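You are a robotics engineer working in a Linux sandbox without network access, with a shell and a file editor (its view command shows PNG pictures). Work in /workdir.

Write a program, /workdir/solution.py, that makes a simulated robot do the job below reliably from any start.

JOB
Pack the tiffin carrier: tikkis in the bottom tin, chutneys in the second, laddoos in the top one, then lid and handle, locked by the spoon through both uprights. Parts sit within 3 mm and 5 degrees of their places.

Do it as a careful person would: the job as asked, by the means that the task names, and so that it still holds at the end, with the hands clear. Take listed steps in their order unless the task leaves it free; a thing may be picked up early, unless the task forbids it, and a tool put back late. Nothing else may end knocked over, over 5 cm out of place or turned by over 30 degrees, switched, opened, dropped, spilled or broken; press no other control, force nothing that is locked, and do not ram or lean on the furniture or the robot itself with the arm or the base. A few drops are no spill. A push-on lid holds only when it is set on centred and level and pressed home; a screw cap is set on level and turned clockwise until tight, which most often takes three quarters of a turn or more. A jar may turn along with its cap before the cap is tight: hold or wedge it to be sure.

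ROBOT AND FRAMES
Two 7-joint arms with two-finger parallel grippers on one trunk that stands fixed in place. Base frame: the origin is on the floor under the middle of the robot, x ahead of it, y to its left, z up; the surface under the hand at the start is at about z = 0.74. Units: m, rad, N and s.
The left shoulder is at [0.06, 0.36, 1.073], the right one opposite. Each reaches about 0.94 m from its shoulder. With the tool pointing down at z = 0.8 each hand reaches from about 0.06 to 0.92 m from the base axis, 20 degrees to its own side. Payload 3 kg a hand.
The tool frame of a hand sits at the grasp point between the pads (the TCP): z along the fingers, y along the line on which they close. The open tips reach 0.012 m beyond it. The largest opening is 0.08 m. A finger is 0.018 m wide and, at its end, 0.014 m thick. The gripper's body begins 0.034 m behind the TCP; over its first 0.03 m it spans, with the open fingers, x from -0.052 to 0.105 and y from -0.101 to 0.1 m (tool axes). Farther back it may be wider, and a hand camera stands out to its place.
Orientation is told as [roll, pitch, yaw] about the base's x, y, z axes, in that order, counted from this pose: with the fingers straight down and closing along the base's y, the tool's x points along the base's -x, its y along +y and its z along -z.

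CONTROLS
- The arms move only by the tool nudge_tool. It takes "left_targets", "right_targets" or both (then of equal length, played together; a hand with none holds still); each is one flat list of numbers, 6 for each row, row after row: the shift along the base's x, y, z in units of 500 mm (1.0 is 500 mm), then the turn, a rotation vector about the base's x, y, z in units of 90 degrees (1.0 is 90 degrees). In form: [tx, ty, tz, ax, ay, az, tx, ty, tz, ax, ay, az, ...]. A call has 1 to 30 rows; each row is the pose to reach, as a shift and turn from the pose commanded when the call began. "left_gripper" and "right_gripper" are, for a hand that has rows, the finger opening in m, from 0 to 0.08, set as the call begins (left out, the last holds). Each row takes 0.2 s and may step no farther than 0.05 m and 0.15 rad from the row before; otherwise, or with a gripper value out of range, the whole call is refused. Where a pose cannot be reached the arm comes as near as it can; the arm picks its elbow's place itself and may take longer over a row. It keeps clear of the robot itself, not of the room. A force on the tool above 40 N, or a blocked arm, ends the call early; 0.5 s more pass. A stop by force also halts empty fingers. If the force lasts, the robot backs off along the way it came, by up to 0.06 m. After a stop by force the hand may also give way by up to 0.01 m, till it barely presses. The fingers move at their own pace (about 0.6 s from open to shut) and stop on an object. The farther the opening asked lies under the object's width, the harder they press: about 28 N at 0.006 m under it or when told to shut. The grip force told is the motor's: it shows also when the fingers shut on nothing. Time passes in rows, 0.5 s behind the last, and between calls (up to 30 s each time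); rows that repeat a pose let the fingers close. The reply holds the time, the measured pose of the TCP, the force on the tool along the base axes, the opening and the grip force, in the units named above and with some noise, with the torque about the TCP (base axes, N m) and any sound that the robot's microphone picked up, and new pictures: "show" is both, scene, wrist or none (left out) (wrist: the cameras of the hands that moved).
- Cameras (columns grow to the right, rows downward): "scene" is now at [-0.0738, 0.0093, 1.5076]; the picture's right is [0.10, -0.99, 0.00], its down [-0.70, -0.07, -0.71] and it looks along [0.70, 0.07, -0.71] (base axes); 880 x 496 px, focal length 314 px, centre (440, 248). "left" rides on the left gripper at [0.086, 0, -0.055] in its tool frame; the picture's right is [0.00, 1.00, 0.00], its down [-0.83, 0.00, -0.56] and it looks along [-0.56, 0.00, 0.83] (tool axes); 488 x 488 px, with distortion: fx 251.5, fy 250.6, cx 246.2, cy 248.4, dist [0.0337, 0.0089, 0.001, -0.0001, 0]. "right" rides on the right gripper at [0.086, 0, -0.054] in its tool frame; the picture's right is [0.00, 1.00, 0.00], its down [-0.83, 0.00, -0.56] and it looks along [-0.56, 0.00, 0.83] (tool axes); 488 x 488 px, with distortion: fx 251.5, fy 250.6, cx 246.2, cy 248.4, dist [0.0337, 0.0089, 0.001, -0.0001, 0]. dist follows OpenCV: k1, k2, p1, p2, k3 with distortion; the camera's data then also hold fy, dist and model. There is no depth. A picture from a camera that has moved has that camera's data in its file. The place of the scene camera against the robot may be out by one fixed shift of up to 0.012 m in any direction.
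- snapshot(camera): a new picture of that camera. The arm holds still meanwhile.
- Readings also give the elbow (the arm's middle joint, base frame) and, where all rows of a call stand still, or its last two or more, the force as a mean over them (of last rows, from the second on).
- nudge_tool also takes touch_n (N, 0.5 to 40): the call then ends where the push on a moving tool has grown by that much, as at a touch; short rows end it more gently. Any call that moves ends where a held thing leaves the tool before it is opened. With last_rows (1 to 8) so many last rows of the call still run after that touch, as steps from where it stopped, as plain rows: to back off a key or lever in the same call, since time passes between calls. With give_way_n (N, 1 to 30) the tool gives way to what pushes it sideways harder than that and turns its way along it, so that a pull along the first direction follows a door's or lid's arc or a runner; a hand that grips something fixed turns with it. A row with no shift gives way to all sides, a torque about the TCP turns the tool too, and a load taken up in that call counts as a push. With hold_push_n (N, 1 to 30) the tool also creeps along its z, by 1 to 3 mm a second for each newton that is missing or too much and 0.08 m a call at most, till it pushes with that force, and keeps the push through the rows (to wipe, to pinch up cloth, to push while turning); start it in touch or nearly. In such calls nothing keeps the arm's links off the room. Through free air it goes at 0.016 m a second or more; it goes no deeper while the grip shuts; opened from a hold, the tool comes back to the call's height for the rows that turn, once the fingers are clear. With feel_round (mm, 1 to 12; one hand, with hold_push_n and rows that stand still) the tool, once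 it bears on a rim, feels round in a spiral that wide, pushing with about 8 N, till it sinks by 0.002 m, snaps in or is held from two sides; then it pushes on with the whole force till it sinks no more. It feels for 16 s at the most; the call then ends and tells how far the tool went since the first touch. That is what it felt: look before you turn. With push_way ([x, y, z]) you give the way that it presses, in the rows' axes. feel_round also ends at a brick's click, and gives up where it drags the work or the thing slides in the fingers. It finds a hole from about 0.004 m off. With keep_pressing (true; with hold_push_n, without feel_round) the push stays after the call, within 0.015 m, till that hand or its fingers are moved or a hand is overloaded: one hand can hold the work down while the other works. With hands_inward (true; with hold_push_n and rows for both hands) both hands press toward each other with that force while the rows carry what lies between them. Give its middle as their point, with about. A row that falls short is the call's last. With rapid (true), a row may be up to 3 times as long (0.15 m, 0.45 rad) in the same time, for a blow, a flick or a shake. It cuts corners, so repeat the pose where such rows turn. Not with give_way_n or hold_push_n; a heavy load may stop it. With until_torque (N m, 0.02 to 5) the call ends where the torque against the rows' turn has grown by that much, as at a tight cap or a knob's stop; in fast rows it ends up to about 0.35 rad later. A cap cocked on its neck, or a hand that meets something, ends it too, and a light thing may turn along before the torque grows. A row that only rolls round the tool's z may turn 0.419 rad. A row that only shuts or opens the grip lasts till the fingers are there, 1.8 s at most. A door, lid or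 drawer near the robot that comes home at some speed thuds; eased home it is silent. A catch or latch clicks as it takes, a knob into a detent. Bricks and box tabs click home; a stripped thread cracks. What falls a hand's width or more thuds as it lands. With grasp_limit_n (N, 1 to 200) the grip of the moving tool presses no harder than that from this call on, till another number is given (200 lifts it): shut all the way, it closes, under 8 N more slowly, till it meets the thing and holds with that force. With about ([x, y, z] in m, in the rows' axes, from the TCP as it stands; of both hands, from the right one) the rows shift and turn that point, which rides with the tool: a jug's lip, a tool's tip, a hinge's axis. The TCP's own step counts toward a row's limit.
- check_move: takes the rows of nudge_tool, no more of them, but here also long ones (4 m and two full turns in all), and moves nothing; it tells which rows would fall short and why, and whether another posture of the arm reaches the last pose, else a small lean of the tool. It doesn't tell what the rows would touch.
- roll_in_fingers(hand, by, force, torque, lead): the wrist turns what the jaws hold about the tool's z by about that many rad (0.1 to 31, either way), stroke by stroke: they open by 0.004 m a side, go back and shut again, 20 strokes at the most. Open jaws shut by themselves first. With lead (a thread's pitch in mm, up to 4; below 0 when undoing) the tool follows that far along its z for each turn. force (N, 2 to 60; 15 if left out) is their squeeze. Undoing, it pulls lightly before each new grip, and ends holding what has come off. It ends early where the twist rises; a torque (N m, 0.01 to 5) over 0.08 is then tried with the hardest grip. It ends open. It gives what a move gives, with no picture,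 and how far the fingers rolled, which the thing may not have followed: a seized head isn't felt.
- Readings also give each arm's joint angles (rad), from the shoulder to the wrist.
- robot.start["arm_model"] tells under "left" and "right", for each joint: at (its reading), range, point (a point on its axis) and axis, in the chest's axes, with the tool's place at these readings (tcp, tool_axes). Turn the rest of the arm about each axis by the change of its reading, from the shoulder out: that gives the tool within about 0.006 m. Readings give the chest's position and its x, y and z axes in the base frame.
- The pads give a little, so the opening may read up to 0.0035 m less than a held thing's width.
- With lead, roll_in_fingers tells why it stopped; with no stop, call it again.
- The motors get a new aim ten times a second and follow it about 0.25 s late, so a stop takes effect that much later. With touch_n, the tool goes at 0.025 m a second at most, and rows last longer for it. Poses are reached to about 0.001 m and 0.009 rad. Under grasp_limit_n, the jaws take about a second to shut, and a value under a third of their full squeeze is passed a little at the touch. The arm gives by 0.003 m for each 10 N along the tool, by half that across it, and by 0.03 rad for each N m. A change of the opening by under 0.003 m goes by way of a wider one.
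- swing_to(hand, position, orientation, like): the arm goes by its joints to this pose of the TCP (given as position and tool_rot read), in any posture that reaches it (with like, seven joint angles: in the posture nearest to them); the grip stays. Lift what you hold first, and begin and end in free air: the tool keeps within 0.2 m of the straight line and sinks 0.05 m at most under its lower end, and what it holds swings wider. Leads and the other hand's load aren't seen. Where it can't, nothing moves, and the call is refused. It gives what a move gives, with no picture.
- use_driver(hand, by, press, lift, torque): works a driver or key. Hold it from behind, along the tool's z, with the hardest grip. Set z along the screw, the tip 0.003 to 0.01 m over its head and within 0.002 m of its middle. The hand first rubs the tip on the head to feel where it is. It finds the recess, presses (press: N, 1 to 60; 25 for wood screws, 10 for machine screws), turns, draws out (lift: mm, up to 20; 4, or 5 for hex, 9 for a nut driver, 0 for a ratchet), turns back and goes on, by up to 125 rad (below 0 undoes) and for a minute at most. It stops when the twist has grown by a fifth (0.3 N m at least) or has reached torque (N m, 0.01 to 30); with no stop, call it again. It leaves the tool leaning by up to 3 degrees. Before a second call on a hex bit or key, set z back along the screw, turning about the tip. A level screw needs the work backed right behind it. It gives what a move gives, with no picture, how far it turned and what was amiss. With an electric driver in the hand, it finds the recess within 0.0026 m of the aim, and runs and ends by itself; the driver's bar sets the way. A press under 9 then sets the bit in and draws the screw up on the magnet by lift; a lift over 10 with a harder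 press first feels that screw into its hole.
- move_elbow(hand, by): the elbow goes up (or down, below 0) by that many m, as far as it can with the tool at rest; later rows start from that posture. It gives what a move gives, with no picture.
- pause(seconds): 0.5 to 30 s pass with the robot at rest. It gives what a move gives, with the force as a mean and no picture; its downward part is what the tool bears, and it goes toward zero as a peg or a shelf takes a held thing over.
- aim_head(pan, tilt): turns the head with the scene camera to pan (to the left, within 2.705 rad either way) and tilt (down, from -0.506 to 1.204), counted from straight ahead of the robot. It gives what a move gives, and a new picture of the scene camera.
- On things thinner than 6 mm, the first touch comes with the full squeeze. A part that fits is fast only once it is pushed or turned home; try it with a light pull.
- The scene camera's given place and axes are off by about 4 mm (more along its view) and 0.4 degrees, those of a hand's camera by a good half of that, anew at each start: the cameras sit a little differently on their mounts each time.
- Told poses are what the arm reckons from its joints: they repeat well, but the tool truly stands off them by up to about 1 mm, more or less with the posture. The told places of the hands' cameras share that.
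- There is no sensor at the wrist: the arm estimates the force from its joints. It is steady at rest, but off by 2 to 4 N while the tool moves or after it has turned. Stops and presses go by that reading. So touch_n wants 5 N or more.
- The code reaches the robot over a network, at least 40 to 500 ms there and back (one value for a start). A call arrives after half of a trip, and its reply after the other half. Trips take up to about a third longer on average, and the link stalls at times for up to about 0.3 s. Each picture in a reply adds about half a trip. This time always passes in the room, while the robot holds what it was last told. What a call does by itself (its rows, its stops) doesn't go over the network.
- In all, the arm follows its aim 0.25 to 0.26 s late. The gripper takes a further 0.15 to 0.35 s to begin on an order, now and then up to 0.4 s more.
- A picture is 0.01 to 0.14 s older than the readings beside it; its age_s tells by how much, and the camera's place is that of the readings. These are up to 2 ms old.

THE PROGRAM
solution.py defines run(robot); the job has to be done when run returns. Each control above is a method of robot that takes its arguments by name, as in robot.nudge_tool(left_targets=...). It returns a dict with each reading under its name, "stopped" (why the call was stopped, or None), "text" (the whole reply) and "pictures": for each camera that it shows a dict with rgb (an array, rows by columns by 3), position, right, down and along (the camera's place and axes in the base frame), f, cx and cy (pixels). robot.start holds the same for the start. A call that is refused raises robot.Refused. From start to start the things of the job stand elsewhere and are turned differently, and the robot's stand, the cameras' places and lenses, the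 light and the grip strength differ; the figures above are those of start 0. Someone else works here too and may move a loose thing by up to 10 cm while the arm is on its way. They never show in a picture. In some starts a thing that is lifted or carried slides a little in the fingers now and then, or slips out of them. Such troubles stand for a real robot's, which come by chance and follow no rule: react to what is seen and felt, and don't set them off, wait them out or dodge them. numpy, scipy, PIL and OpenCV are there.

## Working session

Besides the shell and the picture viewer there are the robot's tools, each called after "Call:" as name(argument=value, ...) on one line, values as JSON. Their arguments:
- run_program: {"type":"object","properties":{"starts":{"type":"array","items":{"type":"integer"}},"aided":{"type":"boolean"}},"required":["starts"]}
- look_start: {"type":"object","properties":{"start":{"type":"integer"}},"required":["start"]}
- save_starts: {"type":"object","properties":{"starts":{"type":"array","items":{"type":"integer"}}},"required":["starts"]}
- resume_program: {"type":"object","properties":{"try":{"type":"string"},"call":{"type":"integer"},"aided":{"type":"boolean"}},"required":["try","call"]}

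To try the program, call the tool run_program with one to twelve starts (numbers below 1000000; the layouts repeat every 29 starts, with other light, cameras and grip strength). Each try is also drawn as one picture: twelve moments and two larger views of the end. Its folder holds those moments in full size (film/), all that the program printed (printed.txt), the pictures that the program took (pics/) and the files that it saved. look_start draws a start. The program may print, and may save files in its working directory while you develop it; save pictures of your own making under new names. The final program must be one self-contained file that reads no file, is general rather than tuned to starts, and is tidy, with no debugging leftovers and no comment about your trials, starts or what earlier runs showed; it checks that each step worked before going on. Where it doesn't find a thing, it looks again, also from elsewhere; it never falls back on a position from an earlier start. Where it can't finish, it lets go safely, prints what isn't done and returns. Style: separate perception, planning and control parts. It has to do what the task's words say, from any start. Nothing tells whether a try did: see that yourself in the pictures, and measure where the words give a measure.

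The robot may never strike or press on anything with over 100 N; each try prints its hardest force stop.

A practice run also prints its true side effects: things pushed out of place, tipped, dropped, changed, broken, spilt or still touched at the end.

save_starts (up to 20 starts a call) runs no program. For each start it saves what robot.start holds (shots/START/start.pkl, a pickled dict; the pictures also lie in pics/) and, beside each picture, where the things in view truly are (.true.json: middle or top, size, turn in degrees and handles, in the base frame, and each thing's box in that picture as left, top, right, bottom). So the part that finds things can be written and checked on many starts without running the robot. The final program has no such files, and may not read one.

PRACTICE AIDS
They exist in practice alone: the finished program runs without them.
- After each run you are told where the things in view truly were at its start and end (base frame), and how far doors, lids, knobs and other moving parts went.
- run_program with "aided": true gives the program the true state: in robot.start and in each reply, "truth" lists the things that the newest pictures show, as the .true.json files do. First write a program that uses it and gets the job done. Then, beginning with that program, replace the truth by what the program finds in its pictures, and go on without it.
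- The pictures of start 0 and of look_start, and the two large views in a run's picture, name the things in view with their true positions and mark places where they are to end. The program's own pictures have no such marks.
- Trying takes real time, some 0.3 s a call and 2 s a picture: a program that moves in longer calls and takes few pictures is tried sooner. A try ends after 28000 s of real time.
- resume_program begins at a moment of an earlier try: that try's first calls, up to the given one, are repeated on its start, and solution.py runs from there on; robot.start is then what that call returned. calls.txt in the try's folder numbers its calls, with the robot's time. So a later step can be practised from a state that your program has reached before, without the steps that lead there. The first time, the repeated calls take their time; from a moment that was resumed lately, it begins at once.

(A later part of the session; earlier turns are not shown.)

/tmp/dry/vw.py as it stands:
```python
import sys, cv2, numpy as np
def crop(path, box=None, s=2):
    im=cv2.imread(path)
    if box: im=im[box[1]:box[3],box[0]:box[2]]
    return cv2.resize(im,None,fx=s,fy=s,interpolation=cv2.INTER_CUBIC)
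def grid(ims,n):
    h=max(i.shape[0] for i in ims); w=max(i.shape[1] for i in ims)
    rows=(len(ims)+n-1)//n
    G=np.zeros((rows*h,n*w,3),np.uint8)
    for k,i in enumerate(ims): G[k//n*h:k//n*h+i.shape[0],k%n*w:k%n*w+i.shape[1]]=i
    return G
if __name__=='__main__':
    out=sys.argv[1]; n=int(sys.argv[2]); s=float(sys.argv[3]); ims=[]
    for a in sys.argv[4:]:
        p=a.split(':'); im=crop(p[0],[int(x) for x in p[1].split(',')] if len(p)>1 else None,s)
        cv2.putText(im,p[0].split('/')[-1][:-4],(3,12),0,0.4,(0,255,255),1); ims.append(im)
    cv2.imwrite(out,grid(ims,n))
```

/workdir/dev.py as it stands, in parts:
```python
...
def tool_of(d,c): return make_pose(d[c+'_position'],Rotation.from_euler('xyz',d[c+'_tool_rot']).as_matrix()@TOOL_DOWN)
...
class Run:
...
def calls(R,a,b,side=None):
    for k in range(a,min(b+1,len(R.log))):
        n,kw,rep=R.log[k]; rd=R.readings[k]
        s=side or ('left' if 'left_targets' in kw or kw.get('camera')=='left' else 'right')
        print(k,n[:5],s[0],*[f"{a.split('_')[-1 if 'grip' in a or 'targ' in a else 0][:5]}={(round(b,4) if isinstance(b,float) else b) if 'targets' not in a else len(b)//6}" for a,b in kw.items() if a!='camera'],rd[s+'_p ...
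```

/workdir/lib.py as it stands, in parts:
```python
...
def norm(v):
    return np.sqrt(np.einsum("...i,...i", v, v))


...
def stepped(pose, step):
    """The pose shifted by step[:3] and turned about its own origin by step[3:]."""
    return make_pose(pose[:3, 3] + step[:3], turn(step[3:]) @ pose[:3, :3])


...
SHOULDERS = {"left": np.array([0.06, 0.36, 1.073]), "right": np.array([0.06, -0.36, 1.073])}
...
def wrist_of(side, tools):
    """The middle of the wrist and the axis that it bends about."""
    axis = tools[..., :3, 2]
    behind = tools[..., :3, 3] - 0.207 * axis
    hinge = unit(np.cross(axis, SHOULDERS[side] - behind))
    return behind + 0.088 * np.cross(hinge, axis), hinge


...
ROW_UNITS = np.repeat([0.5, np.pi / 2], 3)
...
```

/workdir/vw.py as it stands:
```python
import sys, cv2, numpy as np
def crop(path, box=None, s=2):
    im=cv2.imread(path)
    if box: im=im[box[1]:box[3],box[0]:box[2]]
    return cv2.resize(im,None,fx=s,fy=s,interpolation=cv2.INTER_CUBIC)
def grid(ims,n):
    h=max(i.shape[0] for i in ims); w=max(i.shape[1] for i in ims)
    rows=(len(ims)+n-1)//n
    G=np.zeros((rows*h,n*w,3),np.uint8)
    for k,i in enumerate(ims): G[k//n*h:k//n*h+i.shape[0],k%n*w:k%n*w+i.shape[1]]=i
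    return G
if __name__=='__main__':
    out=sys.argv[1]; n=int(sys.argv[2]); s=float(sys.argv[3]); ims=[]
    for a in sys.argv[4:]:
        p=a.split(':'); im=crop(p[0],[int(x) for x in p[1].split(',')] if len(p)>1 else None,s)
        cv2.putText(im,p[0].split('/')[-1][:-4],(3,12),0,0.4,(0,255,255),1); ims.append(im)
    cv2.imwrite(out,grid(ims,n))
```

```bash
cd /workdir && python3 - <<'E'
from dev import *
R=Run('39/118'); calls(R,292,301,'right')
for k in range(292,302): print(k,R.readings[k]['right_joint angles'],R.readings[k]['clock'])
for k in (297,298):
    print(R.log[k][2]['text'][:400])
k=297
P=tool_of(R.readings[k-1],'right')
for r in np.reshape(R.log[k][1]['right_targets'],(-1,6))*ROW_UNITS:
    T=stepped(P,r); print(T[:3,3].round(3),round(float(norm(wrist_of('right',T)[0]-SHOULDERS['right'])),3),end='; ')
E
grep -E '^\[(2[2-6][0-9])\]' runs/039_start126/printed.txt | cut -c1-140 | grep -v tool
```

```text
292 nudge r touch=9 targe=4 [0.7181, -0.119, 0.7725] [0.003, 0.471, 1.627] w 0.0519 0.0 F [0.7, -0.9, -0.3]  
293 nudge r grasp=10 gripp=0 targe=1 [0.718, -0.119, 0.7729] [0.002, 0.47, 1.627] w 0.035 8.3 F [0.2, -0.9, -0.1]  
294 nudge r targe=5 [0.7177, -0.119, 0.8028] [0.002, 0.47, 1.627] w 0.035 8.5 F [-0.8, -0.2, -2.6]  
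295 snaps r [0.7177, -0.119, 0.8028] [0.002, 0.47, 1.627] w 0.035 8.5 F [-0.8, -0.2, -2.6]  
296 nudge r targe=3 [0.7177, -0.1195, 0.8425] [0.002, 0.47, 1.625] w 0.0349 8.6 F [-0.5, -2.2, -3.6]  
297 nudge r targe=21 [0.6896, -0.0307, 0.8999] [-0.003, 0.469, 0.895] w 0.0349 9.0 F [-0.8, -1.4, -0.6]  
298 nudge r targe=15 [0.6885, -0.0295, 0.9011] [-0.003, 0.47, 0.881] w 0.0349 8.1 F [0.4, -2.9, -0.4]  
299 pause r secon=1.0 [0.6886, -0.0296, 0.901] [-0.003, 0.47, 0.883] w 0.0349 9.0 F [0.7, -2.4, -0.5]  
300 nudge r targe=12 [0.718, -0.1186, 0.8028] [0.003, 0.473, 1.623] w 0.0349 8.7 F [0.7, 0.1, 0.6]  
301 nudge r touch=9 targe=3 [0.7173, -0.1188, 0.7732] [0.003, 0.473, 1.623] w 0.0349 8.9 F [0.1, -0.8, -1.3]  
292 [0.407, 0.997, 0.059, 1.3, -0.545, 1.107, -0.871] 595.8
293 [0.407, 0.995, 0.059, 1.3, -0.545, 1.107, -0.869] 597.9
294 [0.403, 0.937, 0.065, 1.328, -0.538, 1.136, -0.885] 599.5
295 [0.403, 0.937, 0.065, 1.328, -0.538, 1.136, -0.885] 599.5
296 [0.4, 0.864, 0.073, 1.351, -0.529, 1.18, -0.906] 601.0
297 [0.517, 1.216, 0.058, 0.525, -0.222, 1.841, -0.36] 603.0
298 [0.52, 1.236, 0.056, 0.489, -0.213, 1.862, -0.347] 603.8
299 [0.52, 1.234, 0.056, 0.489, -0.213, 1.862, -0.349] 605.3
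300 [0.386, 0.941, 0.091, 1.319, -0.56, 1.148, -0.873] 608.4
301 [0.389, 0.997, 0.084, 1.297, -0.567, 1.117, -0.857] 610.2
clock: 603.0
left_position: [0.5401, 0.7204, 1.0137]
left_tool_rot: [0.002, 0.005, 0.002]
left_force: [-0.3, -1.0, 2.1]
left_wrist_torque: [0.16, -0.21, -0.02]
left_width: 0.0799
left_finger_force: 0.1
left_joint angles: [-0.414, 0.218, -0.243, 1.943, 0.058, 0.99, -0.681]
left_elbow: [0.1858, 0.4371, 1.3637]
right_position: [0.6896, -0.0307, 0.8999]
right_tool_rot: [-0.003, 0.469, 0.895]
right_for
clock: 603.8
left_position: [0.5401, 0.7204, 1.0138]
left_tool_rot: [0.002, 0.005, 0.002]
left_force: [0.1, -0.5, 1.4]
left_wrist_torque: [0.14, -0.18, -0.04]
left_width: 0.0799
left_finger_force: 0.2
left_joint angles: [-0.414, 0.218, -0.243, 1.943, 0.058, 0.99, -0.681]
left_elbow: [0.1858, 0.4371, 1.3637]
right_position: [0.6885, -0.0295, 0.9011]
right_tool_rot: [-0.003, 0.47, 0.881]
right_force
[ 0.716 -0.114  0.843] 0.653; [ 0.713 -0.103  0.843] 0.663; [ 0.708 -0.087  0.843] 0.677; [ 0.703 -0.071  0.848] 0.69; [ 0.698 -0.056  0.873] 0.702; [ 0.694 -0.041  0.898] 0.713; [ 0.689 -0.025  0.901] 0.723; [ 0.684 -0.009  0.902] 0.731; [0.679 0.007 0.928] 0.739; [0.674 0.024 0.938] 0.744; [0.669 0.04  0.945] 0.747; [0.664 0.056 0.945] 0.746; [0.659 0.072 0.945] 0.744; [0.654 0.088 0.945] 0.741; [0.649 0.104 0.945] 0.735; [0.644 0.121 0.945] 0.729; [0.639 0.137 0.945] 0.722; [0.634 0.153 0.948] 0.715; [0.631 0.164 0.949] 0.71; [0.629 0.169 0.949] 0.707; [0.629 0.169 0.949] 0.707; [224] take tamarind chutney left cost 8.1 lean 18 raised 0.0 drop 4.7
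[226] follow tamarind chutney [ 0.8 -1.3  0.  -0.   0.  -0. ] 0.85 52
[229] width 0.0497 8.1
[231] in hand tamarind chutney [ 0.  -0.   0.3  0.   0.   0. ] 0.53 39
[233] in hand tamarind chutney [ 0.  -0.   0.1  0.   0.   0. ] 0.53 39
[233] follow tin [-4.3  8.4 -0.1  0.3 -0.2  0. ] 0.65 200
[233] Trouble: the carrier has moved
[256] frames [(np.float64(0.36), [0.631, 0.203])]
[256] on stack tin [  -0.2   -2.6   -0.4 -226.3  -88.5   -2.6] 0.14 1481
[256] scene [('frame', [0.631, 0.203, 0.74], 0), ('tin', [0.631, 0.203, 0.743], 0), ('tin', [0.63, 0.204, 0.785], 0), ('mint chutney', [0.63
[264] follow tin [ 0.8 -1.8 -0.1  1.3  1.4 -0.6] 0.73 923
[264] follow frame [-0.1  1.1 -0.4  0.6 -0.2  2.4] 0.58 420
[264] follow mint chutney [ 2.3  1.3 -0.  -0.   0.  -7.2] 0.89 115
[264] packed [('mint chutney', [29.8, 0.0, 16.0], 0)]
[264] take tamarind chutney left cost 7.9 lean 18 raised 0.0 drop 5.9
[266] follow tamarind chutney [ 0.4  0.9  0.1  0.  -0.  -0. ] 0.8 52
[269] width 0.0489 8.1
```

```bash
cd /workdir && ls && wc -l src/*.py && cat final.sh build.sh && grep -n "def route" -A75 src/50_plan.py
```

```text
build.sh
cal.py
card1.pkl
cr.py
delta1.pkl
dev.py
dr.py
e.py
e1.py
e2.py
e3.py
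e4.py
e5.py
e_ord.py
e_sl.py
e_tidy.py
ed.py
exp.py
explib.py
f1.txt
f2.txt
f3.txt
fake.py
fd.py
final.py
final.sh
fing.py
geo.py
inj.py
j.py
j2.py
j3.py
lay.py
lf.py
lib.py
m2.py
m3.py
m4.py
mk.py
mount.pkl
o1.txt
o2.txt
off.py
pics
pr.sh
rec.py
res.py
runs
s80.pkl
sc26.pkl
sc31.pkl
scenes
sh.py
shots
sm.sh
solution.py
src
src_bak_1500
src_old1
st1.py
st2.py
start0
t1.py
t10.py
t11.py
t12.py
t13.py
t14.py
t15.py
t16.py
t17.py
t2.py
t20.py
t21.py
t22.py
t23.py
t3.py
t30.py
t31.py
t32.py
t33.py
t34.py
t35.py
t36.py
t37.py
t38.py
t39.py
t4.py
t40.py
t41.py
t42.py
t43.py
t44.py
t45.py
t46.py
t47.py
t5.py
t50.py
t51.py
t52.py
t53.py
t54.py
t6.py
t60.py
t61.py
t62.py
t63.py
t7.py
t8.py
t9.py
t_survey.py
tab.py
tb.sh
tr.py
tt.sh
unused.py
v
vw.py
w1.py
x1.py
x2.py
   109 src/00_head.py
   408 src/20_camera.py
   281 src/30_shapes.py
   525 src/40_find.py
   401 src/50_plan.py
   172 src/60_control.py
   648 src/70_job.py
  2544 total
#!/bin/sh
cd /workdir; cat src/*.py | grep -v '# DBG' > final.py; python3 -c "import final" && [ "$1" = "use" ] && cp final.py solution.py; wc -l final.py
#!/bin/sh
cd /workdir; cat src/*.py > lib.py; python3 -c "import lib" && if [ -n "$1" ]; then cat lib.py "$@" > solution.py; fi
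137:    def route(self, side, start, goal, points):
138-        """A path that rises from the start, passes over everything and comes down on the goal."""
139-        stops, shoulder = [start, goal], SHOULDERS[side]
140-        twist = twist_of(side, goal) - twist_of(side, start)
141-        twist += wrap(bearing(goal[:3, 3] - shoulder) - bearing(start[:3, 3] - shoulder))
142-        if abs(twist) > 2.4:
143-            upright = turn(twist / 2 * Z) @ turn_onto(start[:3, 2], -Z) @ start[:3, :3]
144-            stops.insert(1, make_pose((start[:3, 3] + goal[:3, 3]) / 2, upright))
145-        path = [start] + [blend(a, b, share) for a, b in zip(stops, stops[1:])
146-                          for share in np.linspace(0, 1, 21)[1:]]
147-        needed = [tool[2, 3] + max(0, lift + 0.015, CARRY_Z - apply(tool, points)[:, 2].min())
148-                  for tool, lift in zip(path, self.lifts(side, np.array(path), points[::3])[:, -1])]
149-        needed = ndimage.maximum_filter1d(needed, 3)
150-        arch = np.minimum(np.maximum.accumulate(needed), np.maximum.accumulate(needed[::-1])[::-1])
151-        return [shifted(tool, (z - tool[2, 3]) * Z) for tool, z in zip(path, arch)] + [goal]
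152-
153-
154-# ============================================================================
155-# Planning: grips
156-# ============================================================================
157-
158-ALL_SPINS = np.arange(0, 360, 3) * DEG
159-AHEAD = np.arange(-30, 31, 15) * DEG
160-
161-
162-class Grip:
163-    """A way to hold a shape: the spot on it, where on the pads that lies, and the hand's lean."""
164-
165-    def __init__(self, spot, width, pad=(0, 0, 0), yaw=0, pitch=0, roll=0, spins=ALL_SPINS,
166-                 force=200, room=0.016, slack=0.0, cost=0.0):
167-        lean = turn(yaw * DEG * Z) @ turn(roll * DEG * X) @ turn(pitch * DEG * Y)
168-        self.tool = make_pose(spot, lean @ TOOL_DOWN) @ make_pose(-np.array(pad))
169-        self.width, self.spins, self.force, self.slack = width, spins, force, slack
170-        self.opening, self.release = width + room, width + 0.004
171-        self.cost = cost + (np.hypot(pitch, roll) / 25) ** 2
172-
173-
174-def food_grips(shape, height, depth, leans, offsets=(0,), cost=0):
175-    return [Grip(height * Z, 2 * shape.radius, (offset * np.sign(pitch), 0, depth), pitch=pitch,
176-                 force=10, room=room, slack=0.002, cost=cost + 2 * (room < 0.01) + 300 * offset)
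177-            for pitch in dict.fromkeys([*leans, *(-lean for lean in leans)])
178-            for offset in offsets for room in (0.016, 0.007)]
179-
180-
181-def rim_grips(height, depth):
182-    return [Grip((0, TIN_WALL / 2 - TIN_RADIUS, height - depth), TIN_WALL, pitch=pitch, room=0.014)
183-            for pitch in range(-70, 71, 10)]
184-
185-
186-GRIPS = {
187-    TIKKI: food_grips(TIKKI, 0.0, 0.005, (0, 11, 14, 17, 20, 30, 40, 50, 60), (0, 0.003)),
188-    LADDOO: food_grips(LADDOO, 0.0, 0.005, range(0, 64, 9)),
189-    **dict.fromkeys(CHUTNEYS, food_grips(MINT, 0.012, 0.006, range(0, 73, 6))),
190-    TIN: rim_grips(TIN_HEIGHT, 0.013),
191-    LID: rim_grips(LID_HEIGHT, -0.004),
192-    FRAME: [Grip((UPRIGHT_X, 0, 0.146), 0.0025, yaw=yaw, pitch=pitch, spins=(0, np.pi), room=0.02)
193-            for yaw in (-90, 90) for pitch in (0, -15, 15, -30, 30)],
194-    HANDLE: [Grip(GRIP_Z * Z, 2 * GRIP_RADIUS, 0.003 * Z, pitch=pitch, roll=roll, spins=(0, np.pi),
195-                  room=0.024, cost=abs(pitch) / 15)
196-             for pitch in (0, -20, 20) for roll in (0, -15, 15, -30, 30, -45, 45)],
197-    SPOON: [Grip((along - STEM_HALF, 0, STEM_HEIGHT / 2), STEM_WIDTH, depth * Z, pitch=pitch,
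198-                 spins=(0,), room=0.012)
199-            for along, depth, pitch in [(0.012, 0.004, 0), (0.012, 0.004, -15),
200-                                        (0.0125, 0.0035, -30)]],
201-}
202-ENDWISE_GRIPS = [Grip((0, 0, 0), 0.036, 0.005 * Z, roll=side * roll, force=10, slack=0.004)
203-                 for roll in range(60, 131, 10) for side in (-1, 1)]
204-RESCUE_GRIPS = {  # for food that lies deep in a tin, in a tight place or toppled
205-    TIKKI: food_grips(TIKKI, 0.003, 0.009, [0, *range(11, 33, 3)], cost=2),
206-    LADDOO: food_grips(LADDOO, 0.0, 0.007, range(18, 154, 9), cost=2) + ENDWISE_GRIPS,
207-    **dict.fromkeys(CHUTNEYS,
208-                    food_grips(MINT, 0.003, 0.006, range(72, 177, 8), cost=2) + ENDWISE_GRIPS),
209-}
210-SHALLOW_GRIPS = {  # enough to draw food along a tin's floor
211-    TIKKI: RESCUE_GRIPS[TIKKI],
212-    **dict.fromkeys(CHUTNEYS, food_grips(MINT, 0.013, 0.0095, (16, 18, 20), (0, 0.004), cost=2)),
```

```bash
cd /workdir && cat src/00_head.py && sed -n 1,152p src/50_plan.py
```

```text
"""Packs a three-tin tiffin carrier with two arms.

The file has four parts: perception (pictures to poses), planning (poses to
reachable, collision-free hand poses), control (hand poses to robot calls) and
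the job itself, which runs the steps in order and checks each of them.
Poses are 4x4 matrices in the base frame; units are m, rad and N.
"""
import copy
import itertools
from functools import partial

import cv2
import numpy as np
from scipy import fft, ndimage
from scipy.optimize import least_squares
from scipy.spatial import cKDTree
from scipy.spatial.transform import Rotation

# ============================================================================
# Geometry
# ============================================================================

X, Y, Z = np.eye(3)
DEG = np.pi / 180
TOOL_DOWN = np.diag([-1.0, 1.0, -1.0])


def norm(v):
    return np.sqrt(np.einsum("...i,...i", v, v))


def unit(v):
    v = np.asarray(v, float)
    return v / np.maximum(norm(v), 1e-12)[..., None]


def turn(vector):
    """Rotation matrix of a rotation vector."""
    return Rotation.from_rotvec(vector).as_matrix()


def turn_vector(matrix):
    return Rotation.from_matrix(matrix).as_rotvec()


def turn_onto(a, b):
    """The smallest rotation that takes direction a to direction b."""
    axis = np.cross(a, b)
    if norm(axis) < 1e-9:
        return np.eye(3) if a @ b > 0 else turn(np.pi * unit(np.cross(a, X + 0.1 * Y)))
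    return turn(unit(axis) * np.arctan2(norm(axis), a @ b))


def heading(angle):
    return np.stack([np.cos(angle), np.sin(angle), np.zeros_like(angle)], -1)


def bearing(v):
    return np.arctan2(v[..., 1], v[..., 0])


def wrap(angle, period=2 * np.pi):
    return (angle + period / 2) % period - period / 2


def make_pose(position=(0, 0, 0), rotation=None):
    pose = np.eye(4)
    pose[:3, 3] = position
    if rotation is not None:
        pose[:3, :3] = rotation
    return pose


def level_pose(position, yaw=0.0):
    return make_pose(position, turn(yaw * Z))


def inverse(pose):
    return make_pose(-pose[:3, :3].T @ pose[:3, 3], pose[:3, :3].T)


def apply(pose, points):
    return np.asarray(points, float) @ pose[:3, :3].T + pose[:3, 3]


def shifted(pose, shift):
    return make_pose(pose[:3, 3] + shift, pose[:3, :3])


def stepped(pose, step):
    """The pose shifted by step[:3] and turned about its own origin by step[3:]."""
    return make_pose(pose[:3, 3] + step[:3], turn(step[3:]) @ pose[:3, :3])


def step_between(a, b):
    return np.r_[b[:3, 3] - a[:3, 3], turn_vector(b[:3, :3] @ a[:3, :3].T)]


def blend(a, b, share):
    return stepped(a, share * step_between(a, b))


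def tilt_of(pose):
    return np.arccos(np.clip(pose[2, 2], -1, 1))


def flat_distance(a, b):
    return norm(a[:2, 3] - b[:2, 3])


# ============================================================================
# Planning: room and reach
# ============================================================================

SHOULDERS = {"left": np.array([0.06, 0.36, 1.073]), "right": np.array([0.06, -0.36, 1.073])}
MIDDLE_TWIST = {"left": -45 * DEG, "right": 45 * DEG}
CAMERA_PLACE, CAMERA_DEPRESSION = np.array([0.086, 0, -0.054]), 56 * DEG
FINGER_WIDTH = 0.018
CARRY_Z, REST_REACH = 0.822, 0.6
MARGINS = np.array([1, 2, 3, 5, 8, 12, 22])  # sideways clearances, in mm
MARGIN_COSTS = np.array([6, 3.7, 2.2, 1, 0.4, 0.1, 0])
LIFT_COST = 400


def tapered(spacing, *sections):
    """Points on the end and sides of a block whose sections are (z, x from, x to, y from, y to)."""
    def slab(z, x0, x1, y0, y1, filled=False):
        points = Box((x0, y0, z), (x1, y1, z)).skin(spacing)
        rim = np.isin(points[:, 0], (x0, x1)) | np.isin(points[:, 1], (y0, y1))
        return np.unique(points[rim | filled], axis=0)

    return np.vstack([slab(*sections[0], filled=True)] + [
        slab(*section) for a, b in zip(sections, sections[1:])
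        for section in np.linspace(a, b, len(ticks(b[0], a[0], spacing)))[1:]])


FINGER = tapered(0.003, (0.012, -0.009, 0.009, 0, 0.014), (-0.004, -0.009, 0.009, 0, 0.015),
                 (-0.025, -0.0105, 0.0105, 0, 0.0264), (-0.034, -0.0105, 0.0105, 0, 0.0264))
HAND_BODY = np.vstack([
    tapered(0.005, (-0.0335, -0.016, 0.016, -0.099, 0.099), (-0.038, -0.020, 0.020, -0.103, 0.103),
            (-0.107, -0.027, 0.027, -0.103, 0.103)),
    tapered(0.005, *[(z, -0.054, -0.028, -0.018, 0.018) for z in (-0.043, -0.082)]),  # drive
    tapered(0.005, *[(z, 0.071, 0.109, -0.023, 0.023) for z in (-0.046, -0.082)]),  # camera
    tapered(0.005, *[(z, 0.028, 0.075, -0.012, 0.012) for z in (-0.066, -0.09)]),  # its stalk
    tapered(0.005, *[(z, -0.040, 0.040, 0.02, 0.089) for z in (-0.110, -0.145)]),  # wrist's bulge
    Cup(0.047, -0.17, -0.107, -0.107).skin(0.005)])


def hand_points(opening):
    """Points on the hand, in the tool frame."""
    finger = FINGER + opening / 2 * Y
    return np.vstack([finger, finger * (1, -1, 1), HAND_BODY])


def twist_of(side, tools):
    """How far the last joint is from the middle of its range, roughly."""
    yaw = np.arctan2(-tools[..., 1, 0] - tools[..., 0, 1], tools[..., 1, 1] - tools[..., 0, 0])
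    return wrap(yaw - bearing(tools[..., :3, 3] - SHOULDERS[side]) - MIDDLE_TWIST[side])


def wrist_of(side, tools):
    """The middle of the wrist and the axis that it bends about."""
    axis = tools[..., :3, 2]
    behind = tools[..., :3, 3] - 0.207 * axis
    hinge = unit(np.cross(axis, SHOULDERS[side] - behind))
    return behind + 0.088 * np.cross(hinge, axis), hinge


def posture_cost(side, tools):
    """0 for a comfortable pose, more near the arm's limits, infinite beyond them."""
    to_wrist = wrist_of(side, tools)[0] - SHOULDERS[side]
    strains = np.array([(norm(to_wrist) - 0.655) / 0.061, (0.42 - norm(to_wrist)) / 0.15,
                        (abs(twist_of(side, tools)) - 120 * DEG) / (32 * DEG),
                        (-0.2 - (unit(to_wrist) * tools[..., :3, 2]).sum(-1)) / 0.3]).clip(0)
    return np.where(strains.max(0) > 1, np.inf, 3 * (strains ** 2).sum(0)
                    + 0.05 * abs(twist_of(side, tools) + MIDDLE_TWIST[side]))


def rest_poses(things):
    """Where the hands wait: not far beyond the mats, since a wall may stand beside the table."""
    mats = [thing.position[1] for thing in things if thing.shape in MATS]
    asides = {"left": max(mats, default=0) - 0.04, "right": min(mats, default=0) + 0.04}
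    ranges = {"left": (0.2, 0.45), "right": (-0.25, 0.0)}
    angles = {side: np.arcsin(np.clip(asides[side], *ranges[side]) / REST_REACH) for side in asides}
    return {side: make_pose(SHOULDERS[side] - 0.06 * Z + REST_REACH * heading(angle), TOOL_DOWN)
            for side, angle in angles.items()}


class Relief:
    """The height of what stands on the table, per square mm, widened by each of the margins."""

    def __init__(self, things, shunned=()):
        """Tool poses like the shunned ones cost more."""
        self.shunned = shunned
        left, right = (rest[1, 3] for rest in rest_poses(things).values())
        self.lanes = {"left": (right + 0.27, left + 0.03), "right": (right - 0.03, left - 0.27)}
        heights = np.full(2 * np.array(MAP_SIZE), TABLE_Z, np.float32)
        for thing in things:
            skin = thing.skin()
            np.maximum.at(heights, cells_of(skin, 2), skin[:, 2].astype(np.float32))
        layers = []
        for step in np.diff(MARGINS, prepend=0):
            disc = norm(np.dstack(np.mgrid[-step:step + 1, -step:step + 1])) <= step + 0.45
            layers.append(heights := cv2.dilate(heights, disc.astype(np.uint8)))
        self.layers = np.dstack(layers)

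    def heights(self, points):
        return self.layers[cells_of(points, 2)]

    def lifts(self, side, tools, points):
        """Per tool pose and margin: how far a hand with these points must rise to be clear."""
        points = points @ tools[:, :3, :3].transpose(0, 2, 1) + tools[:, None, :3, 3]
        wrist, hinge = wrist_of(side, tools)
        barrel = np.stack([wrist + along * hinge + across * np.cross(hinge, Z) - 0.056 * Z
                           for along in np.linspace(-0.1, 0.1, 7) for across in (-0.02, 0.02)], 1)
        for_hand = (self.heights(points) - points[..., 2:].astype(np.float32)).max(1) + 0.0012
        for_wrist = (self.heights(barrel)[..., -1:] - barrel[..., 2:]).max(1)
        return np.maximum(for_hand, for_wrist)

    def cheapest(self, side, tools, points, most_lift, extra=0.0):
        """Of several tool poses the best: its cost, the lift that it needs, and its index."""
        costs, lifts = posture_cost(side, tools) + extra, np.zeros(len(tools))
        low, high = self.lanes[side]
        across = np.array([tools[:, 1, 3], wrist_of(side, tools)[0][:, 1]])
        costs[(across.min(0) < low) | (across.max(0) > high)] = np.inf
        for tool in self.shunned:
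            costs += 4 * (np.abs(tools - tool) < (0.2, 0.2, 0.2, 0.02)).all((1, 2))
        totals = costs.copy()
        for thinning, count in [(29, len(tools)), (5, 48), (1, 16)]:
            order = np.argsort(totals)
            kept = order[:count][np.isfinite(totals[order[:count]])]
            totals[:] = np.inf
            if len(kept):
                needed = self.lifts(side, tools[kept], points[::thinning]).clip(0)
                prices = np.where(needed > most_lift, np.inf, MARGIN_COSTS + LIFT_COST * needed)
                totals[kept] = costs[kept] + prices.min(1)
                lifts[kept] = needed[np.arange(len(kept)), prices.argmin(1)]
        return totals.min(), lifts[totals.argmin()], totals.argmin()

    def gate(self, side, tool, points):
        """The roomiest pose a little above a tight one, to come and go by."""
        offsets = revolved([(0, 0.055), (0.004, 0.055), (0.008, 0.055)], 0.005)
        gates = np.array([shifted(tool, offset) for offset in offsets])
        return gates[(self.lifts(side, gates, points) <= 0).sum(1).argmax()]

    def route(self, side, start, goal, points):
        """A path that rises from the start, passes over everything and comes down on the goal."""
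        stops, shoulder = [start, goal], SHOULDERS[side]
        twist = twist_of(side, goal) - twist_of(side, start)
        twist += wrap(bearing(goal[:3, 3] - shoulder) - bearing(start[:3, 3] - shoulder))
        if abs(twist) > 2.4:
            upright = turn(twist / 2 * Z) @ turn_onto(start[:3, 2], -Z) @ start[:3, :3]
            stops.insert(1, make_pose((start[:3, 3] + goal[:3, 3]) / 2, upright))
        path = [start] + [blend(a, b, share) for a, b in zip(stops, stops[1:])
                          for share in np.linspace(0, 1, 21)[1:]]
        needed = [tool[2, 3] + max(0, lift + 0.015, CARRY_Z - apply(tool, points)[:, 2].min())
                  for tool, lift in zip(path, self.lifts(side, np.array(path), points[::3])[:, -1])]
        needed = ndimage.maximum_filter1d(needed, 3)
        arch = np.minimum(np.maximum.accumulate(needed), np.maximum.accumulate(needed[::-1])[::-1])
        return [shifted(tool, (z - tool[2, 3]) * Z) for tool, z in zip(path, arch)] + [goal]
```

```bash
cd /workdir && sed -n 212,401p src/50_plan.py && cat src/60_control.py
```

```text
    **dict.fromkeys(CHUTNEYS, food_grips(MINT, 0.013, 0.0095, (16, 18, 20), (0, 0.004), cost=2)),
}
EDGE_TOUCHES = [Grip((0, PLATE_HALF, 0.004), 0, 0.012 * Z, yaw=90 * way, pitch=104 * way,
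                     spins=(0, np.pi), room=0) for way in (-1, 1)]  # on a toppled handle's plate
SPOON_MIDDLE_GRIPS = [
    Grip((along, 0, STEM_HEIGHT / 2), STEM_WIDTH, 0.005 * Z, yaw=yaw, roll=roll, spins=(0,),
         room=0.012, slack=0.011, cost=20 * (along + 0.055))
    for along in (-0.055, -0.04, -0.025) for yaw in (0, 180) for roll in range(-32, 33, 8)]


def spun(pose, spins):
    """A pose turned about its own z, by one angle or by each of several."""
    turns = np.tile(np.eye(4), np.shape(spins) + (1, 1))
    turns[..., :3, :3] = turn(np.multiply.outer(spins, Z))
    return pose @ turns


def backed_off(tool, distance):
    """A tool pose drawn back as steeply as it can be with the pads sliding along their faces."""
    closing = tool[:3, 1]
    return shifted(tool, distance * unit(Z - closing[2] * closing))


class Transfer:
    """How one hand moves one thing: the grip, the thing's spin at both ends, and lifts."""

    def __init__(self, cost, side, grip, spin, raised, goal, goal_spin, drop):
        self.cost, self.side, self.grip, self.spin, self.raised = cost, side, grip, spin, raised
        self.goal, self.goal_spin, self.drop = goal, goal_spin, drop


def plan_transfer(relief, thing, goals, most_drop=0.0, sides=("right", "left"), grips=None):
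    """The cheapest way to bring a thing to one of the goal poses, or None."""
    best = None
    for grip in sorted(grips or GRIPS[thing.shape], key=lambda grip: grip.cost) if goals else []:
        taking, leaving = hand_points(grip.opening), hand_points(grip.release)
        holds = spun(np.eye(4), grip.spins) @ grip.tool
        for side in sides:
            cost = grip.cost + 0.7 * sides.index(side)
            if best and cost >= best.cost:
                continue
            take, raised, first = relief.cheapest(side, thing.pose @ holds, taking, grip.slack)
            if take == np.inf or best and cost + take >= best.cost:
                continue
            ends = np.vstack([shifted(goal, raised * Z) @ holds for goal in goals])
            tilts = np.repeat([tilt_of(goal) - tilt_of(goals[0]) for goal in goals], len(holds))
            leave, drop, last = relief.cheapest(side, ends, leaving, most_drop, 8 * tilts)
            if cost + take + leave < (best.cost if best else np.inf):
                best = Transfer(cost + take + leave, side, grip, grip.spins[first], raised,
                                last // len(holds), grip.spins[last % len(holds)], drop)
    return best


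# ============================================================================
# Planning: places
# ============================================================================

EASY = 13  # a transfer that costs more is too tight to be the first choice
SELF_RIGHTING = 15 * DEG  # food that is let go with this tilt falls upright
HALF_WAY_UP = 65 * DEG, 105 * DEG  # food that lies head down is turned to such a tilt first


def free_distance(things):
    """Per cell of the table map: how far the nearest of the things is."""
    free = np.ones(MAP_SIZE, np.uint8)
    for thing in things:
        free[cells_of(thing.skin())] = 0
    return cv2.distanceTransform(free, cv2.DIST_L2, 5) * CELL


def viewpoint(relief, side, target, distance, depression, azimuths=ALL_SPINS[::5], keep_from=None):
    """A free tool pose from which a hand's camera looks down on a point at about some angle."""
    points = hand_points(0.08)
    other_hand = None if keep_from is None else cKDTree(keep_from)
    for farther in np.linspace(0, 1, 6):
        angle = depression + 0.4 * farther * (40 * DEG - depression)
        tools = []
        for azimuth, above in itertools.product(azimuths, (0, 12 * DEG, 24 * DEG)):
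            pitch = np.clip(angle - above - CAMERA_DEPRESSION, -40 * DEG, 0)
            rotation = turn(azimuth * Z) @ turn(pitch * Y) @ TOOL_DOWN
            sight = np.cos(angle) * heading(azimuth) - np.sin(angle) * Z
            eye = target - (distance + 0.1 * farther) * sight
            tool = make_pose(eye - rotation @ CAMERA_PLACE, rotation)
            if not other_hand or other_hand.query(apply(tool, points[::3]))[0].min() > 0.035:
                tools.append(tool)
        if tools:
            cost, _, best = relief.cheapest(side, np.array(tools), points + 0.015 * Z, 0)
            if cost < np.inf:
                return tools[best]
    return None


def spoon_place(scene):
    """Where the spoon lies with its bowl on one of the handle's rests and its stem on the other."""
    mat = [thing for thing in scene.furnishings if thing.shape is MATS[0]][0]
    first, second = (np.array([x, y, REST_Z - TABLE_Z]) for x, y in HANDLE_RESTS)
    span = norm(second - first)
    slope = make_pose(rotation=turn(BOWL_DEPTH / span * Y))
    return (mat.pose @ level_pose(second, 90 * DEG) @ slope
            @ make_pose((STEM_HALF + BOWL_LENGTH / 2 - span) * X))


def farther_shoulder():
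    """Per cell of the table map: how far the farther one of the shoulders is."""
    return np.max([norm((MAP_POINTS - shoulder)[..., :2]) for shoulder in SHOULDERS.values()], 0)


def frame_stand(scene):
    """Where the empty frame should stand for both arms to work at it; that may be where it is."""
    frame = scene.frame
    beside_mats, beside_parts, beside_all = (
        free_distance(things) - FRAME_RADIUS
        for things in (scene.furnishings, scene.loose_ones(*STACK), scene.loose))
    covered = sum(~away_from([food], FRAME_RADIUS + 0.012 + food.shape.radius)
                  for food in scene.loose if food.shape.tint)
    far, from_left = farther_shoulder(), norm((MAP_POINTS - SHOULDERS["left"])[..., :2])
    costs = (far.clip(0.70) + 2 * (far - 0.81).clip(0) + 2 * (0.6 - from_left).clip(0)
             + 3 * (0.015 - beside_mats).clip(0) + (0.04 - beside_all).clip(0, 0.028)
             + 0.025 * covered + 0.1 * norm((MAP_POINTS - frame.position)[..., :2]))
    askew = wrap(bearing(frame.pose[:3, 0]) - 90 * DEG, np.pi)
    allowed = (beside_mats > 0.006) & (beside_parts > 0.012) & scene.working_area(0.05)
    _, place, merit = next(peaks(np.where(allowed, -costs, -9), 1, 0.01))
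    if merit == -9 or abs(askew) < 15 * DEG and costs[cells_of(frame.position)] + merit < 0.03:
        return frame.pose
    return level_pose((*place, TABLE_Z), 90 * DEG)


def is_hemmed_in(food, frame, furnishings):
    """Whether the carrier would cover a piece of food, or keep the hands from it in its turn."""
    turn_of_food = [food.shape in menu for menu in MENU].index(True)
    tins = [Thing(TIN, seat(frame, level)) for level in range(turn_of_food + 1)]
    plan = plan_transfer(Relief([frame, *tins, *furnishings]), food, [food.pose])
    return (flat_distance(food.pose, frame.pose) < FRAME_RADIUS + 0.01 + food.shape.radius
            or not plan or plan.cost > 14)


def side_step(scene, thing):
    """A shift, over free table, that takes the carrier away from a thing."""
    room = free_distance(scene.loose + scene.furnishings)
    shifts = revolved([(r, 0) for r in ticks(0, 0.08, 0.01)], 0.01)
    ways = scene.frame.position + np.multiply.outer(np.linspace(0, 1, 9), shifts)
    least_room = min(room[cells_of(ways[0, 0])], FRAME_RADIUS + 0.004) - 0.002
    free = room[cells_of(ways)].min(0) > least_room
    merits = norm((ways[-1] - thing.position)[:, :2]).clip(0, 0.145) - 0.3 * norm(shifts)
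    return shifts[np.argmax(merits * (free & scene.working_area(0.01)[cells_of(ways[-1])]))]


def parking_places(scene, food, tilt, keep_free):
    """Poses for a piece of food in free, flat places: with a tilt, or none if that is small."""
    others = [other for other in [*scene.besides(food), *keep_free] if other.shape not in MATS]
    frames = [other for other in others if other.shape is FRAME]
    floors, room = scene.floor_z(MAP_POINTS), free_distance(others)
    merits = 3 * room.clip(0, 0.06) + 2 * free_distance(frames).clip(0, 0.1) - farther_shoulder()
    allowed = (scene.level_ground(0.034) & scene.working_area(0.005)
               & (room > food.shape.radius + 0.01))
    places = []
    for cell, place, merit in peaks(np.where(allowed, merits, -9), 3, 0.04):
        upright = level_pose((*place, 0))
        poses = ([upright, *leanings(upright, [tilt], 4)] if tilt <= SELF_RIGHTING
                 else leanings(upright, [tilt], 8))
        for pose in poses if merit > -9 else []:
            lowest = apply(pose, food.shape.skin)[:, 2].min()
            places.append(shifted(pose, (floors[cell] + 0.0015 - lowest) * Z))
    return places


def food_places(scene, food):
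    """The unclaimed places for a piece of food on the top tin's floor, moved to where it fits."""
    shape, back = food.shape, inverse(scene.tin_floor())
    others = [(other.shape, apply(back, other.position)[:2])
              for other in scene.packed if other is not food]
    places = list(np.array(scene.menu()[shape]))
    for kind, spot in others:
        if kind is shape:
            places.pop(norm(places - spot).argmin())
    spots = revolved([(r, 0) for r in ticks(0, TIN_RADIUS - 0.006 - shape.radius, 0.001)], 0.001)
    spots = np.vstack([*places, spots[:, :2]])
    for kind, spot in others:
        spots = spots[norm(spots - spot) > shape.radius + kind.radius + 0.001]
    return [make_pose((*spots[norm(spots - place).argmin()], shape.height / 2))
            for place in places if len(spots)]


def lies_on_another(food):
    return food.position[2] > MAT_Z + food.shape.height / 2 + 0.005


def goes_straight_in(food, plan, most_cost=EASY):
    """Whether a piece of food can be packed from where it lies, without being set down first."""
    return bool(plan) and plan.cost <= most_cost and tilt_of(food.pose) <= DEG

# ============================================================================
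# Control
# ============================================================================

ROW_UNITS = np.repeat([0.5, np.pi / 2], 3)
REST_SWIVEL = -0.25


class Trouble(Exception):
    """A step did not go as planned; the job looks again and tries anew."""


def require(condition, trouble):
    if not condition:
        raise Trouble(trouble)


def timed_legs(path, stride):
    """Cuts a path at its corners into legs of rows that speed up and slow down gently."""
    points = path[:1]
    for pose in path[1:]:
        if np.abs(step_between(points[-1], pose)).max() > 5e-5:
            points.append(pose)
    if len(points) == 1:
        return [points]
    steps = np.array([step_between(a, b) for a, b in zip(points, points[1:])])
    steps /= np.repeat([stride, 0.135], 3)
    marks = np.r_[0, np.cumsum(np.maximum(norm(steps[:, :3]), norm(steps[:, 3:])))]
    corners = marks[np.r_[True, (unit(steps[1:]) * unit(steps[:-1])).sum(1) < 0.4, True]]
    cuts = np.unique(np.concatenate([ticks(a, b, 19) for a, b in zip(corners, corners[1:])]))
    legs = []
    for begin, length in zip(cuts, np.diff(cuts)):
        rows = np.arange(np.ceil(length + min(2, 2 * length)))
        speeds = np.minimum(3, np.minimum(rows + 1, len(rows) - rows))
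        places = np.interp(begin + length * np.cumsum(speeds) / speeds.sum(), marks,
                           np.arange(len(points)))
        legs.append([blend(points[k], points[k + 1], place - k) for k, place in
                     zip(np.minimum(places.astype(int), len(points) - 2), places)])
    return legs


class Rig:
    """The robot, its latest readings and its two arms."""

    def __init__(self, robot):
        self.robot, self.readings = robot, dict(robot.start)
        self.arms = {side: Arm(self, side) for side in ("left", "right")}

    def call(self, control, **arguments):
        try:
            reply = getattr(self.robot, control)(**arguments)
        except self.robot.Refused as refusal:
            raise Trouble(f"{control} was refused: {refusal}") from refusal
        self.readings.update(reply)
        return reply

    def nudge(self, rows, **options):
        """Plays rows of poses on one arm or both. Gives why that stopped early, or None."""
        count = max(map(len, rows.values()))
        for arm, poses in rows.items():
            steps = [step_between(arm.aim, pose) for pose in (poses + poses[-1:] * count)[:count]]
            options[arm.side + "_targets"] = (steps / ROW_UNITS).ravel().tolist()
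        stopped = self.call("nudge_tool", **options)["stopped"]
        for arm, poses in rows.items():
            lost = stopped or arm.miss(poses[-1]) > 0.003
            arm.aim = blend(poses[-1], arm.pose, 1 if lost else 0.2)
        return stopped

    def go_both(self, goals):
        """Moves both arms straight through free air."""
        legs = {arm: timed_legs([arm.aim, goal], 0.045) for arm, goal in goals.items()}
        for k in range(max(map(len, legs.values()))):
            rows = {arm: own[k] + own[k][-1:] for arm, own in legs.items() if k < len(own)}
            if stopped := self.nudge(rows):
                raise Trouble(f"the arms were stopped: {stopped}")


class Arm:
    """One arm with its gripper and camera."""

    def __init__(self, rig, side):
        self.rig, self.side = rig, side
        self.mount = inverse(self.pose) @ camera_pose(rig.readings["pictures"][side])
        self.mount_error = np.zeros(6)
        self.aim = self.pose  # the commanded pose, which rows count from

    def reading(self, name):
        return np.array(self.rig.readings[f"{self.side}_{name}"], float)

    @property
    def pose(self):
        attitude = Rotation.from_euler("xyz", self.reading("tool_rot")).as_matrix()
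        return make_pose(self.reading("position"), attitude @ TOOL_DOWN)

    @property
    def opening(self):
        return float(self.reading("width"))

    @property
    def swivel(self):
        """The upper arm's roll, which drifts from move to move and swings the elbow out."""
        return self.reading("joint angles")[2]

    def straighten(self):
        """Resets the swivel. The hand must be in free air, pointing down and unturned."""
        inward = bearing(self.aim[:3, 3] - SHOULDERS[self.side]) * np.sign(MIDDLE_TWIST[self.side])
        self.aim = self.pose
        self.rig.call("swing_to", hand=self.side, position=self.reading("position").tolist(),
                      orientation=self.reading("tool_rot").tolist(),
                      like=[inward - REST_SWIVEL, 0.2, REST_SWIVEL, 2.0, 0.0, 1.0, inward])

    def look(self, with_readings=False):
        """A view from the hand. Once the mount is calibrated, the arm's reading gives its place."""
        if with_readings:
            self.rig.nudge({self: [self.aim]}, show="wrist")
        else:
            self.rig.call("snapshot", camera=self.side)
        picture = dict(self.rig.readings["pictures"][self.side])
        tool = camera_pose(picture) @ inverse(self.mount)
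        if self.mount_error.any():
            picture["position"] = picture["position"] + (self.reading("position") - tool[:3, 3])
            tool[:3, 3] = self.reading("position")
        view = View(picture, tool, self.opening)
        view.correct(self.mount_error)
        return view

    def play(self, path, stride, dwell=0, **options):
        """Follows a path in as few calls as it can. Gives why that stopped early, or None."""
        calls = []
        for leg in timed_legs([self.aim, *path], stride):
            if calls and len(calls[-1]) + len(leg) <= 22:
                calls[-1] += leg
            else:
                calls.append(leg)
        calls[-1] += calls[-1][-1:] * dwell
        for rows in calls:
            if stopped := self.rig.nudge({self: rows}, **options):
                return stopped
        return None

    def miss(self, goal):
        """How far the tool is from a pose; a turn counts by what it moves 0.1 m away."""
        step = step_between(self.pose, goal)
        return max(norm(step[:3]), 0.1 * norm(step[3:]))

    def go(self, *path, stride=0.04, opening=None):
        """Follows a path through free air, setting the fingers on the way."""
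        options = {} if opening is None else {self.side + "_gripper": opening}
        for way in (path, path[-1:]):
            if stopped := self.play(way, stride, dwell=1, **options):
                raise Trouble(f"the {self.side} arm was {stopped}")
            if self.miss(path[-1]) < 0.003:
                return
        raise Trouble(f"the {self.side} arm fell {self.miss(path[-1]):.3f} m short")

    def feel(self, *path, touch=9, stride=0.04):
        """Follows a path slowly until a touch. Gives how far from its end the tool stopped."""
        stopped = self.play(path, stride, touch_n=touch)
        if stopped: print("feel", (step_between(path[-1], self.pose) * 1e3).round(1), stopped[:70], self.reading("force"))  # DBG
        if stopped and "as much as was asked" not in stopped:
            raise Trouble(f"the {self.side} arm was {stopped}")
        return norm(path[-1][:3, 3] - self.pose[:3, 3])

    def fingers(self, opening, force=200):
        self.rig.nudge({self: [self.aim]}, grasp_limit_n=force, **{self.side + "_gripper": opening})
        for _ in range(4):
            before = self.opening
            if abs(before - opening) < 0.001 or opening == 0 and self.reading("finger_force") > 5:
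                break
            self.rig.call("pause", seconds=0.5)
```

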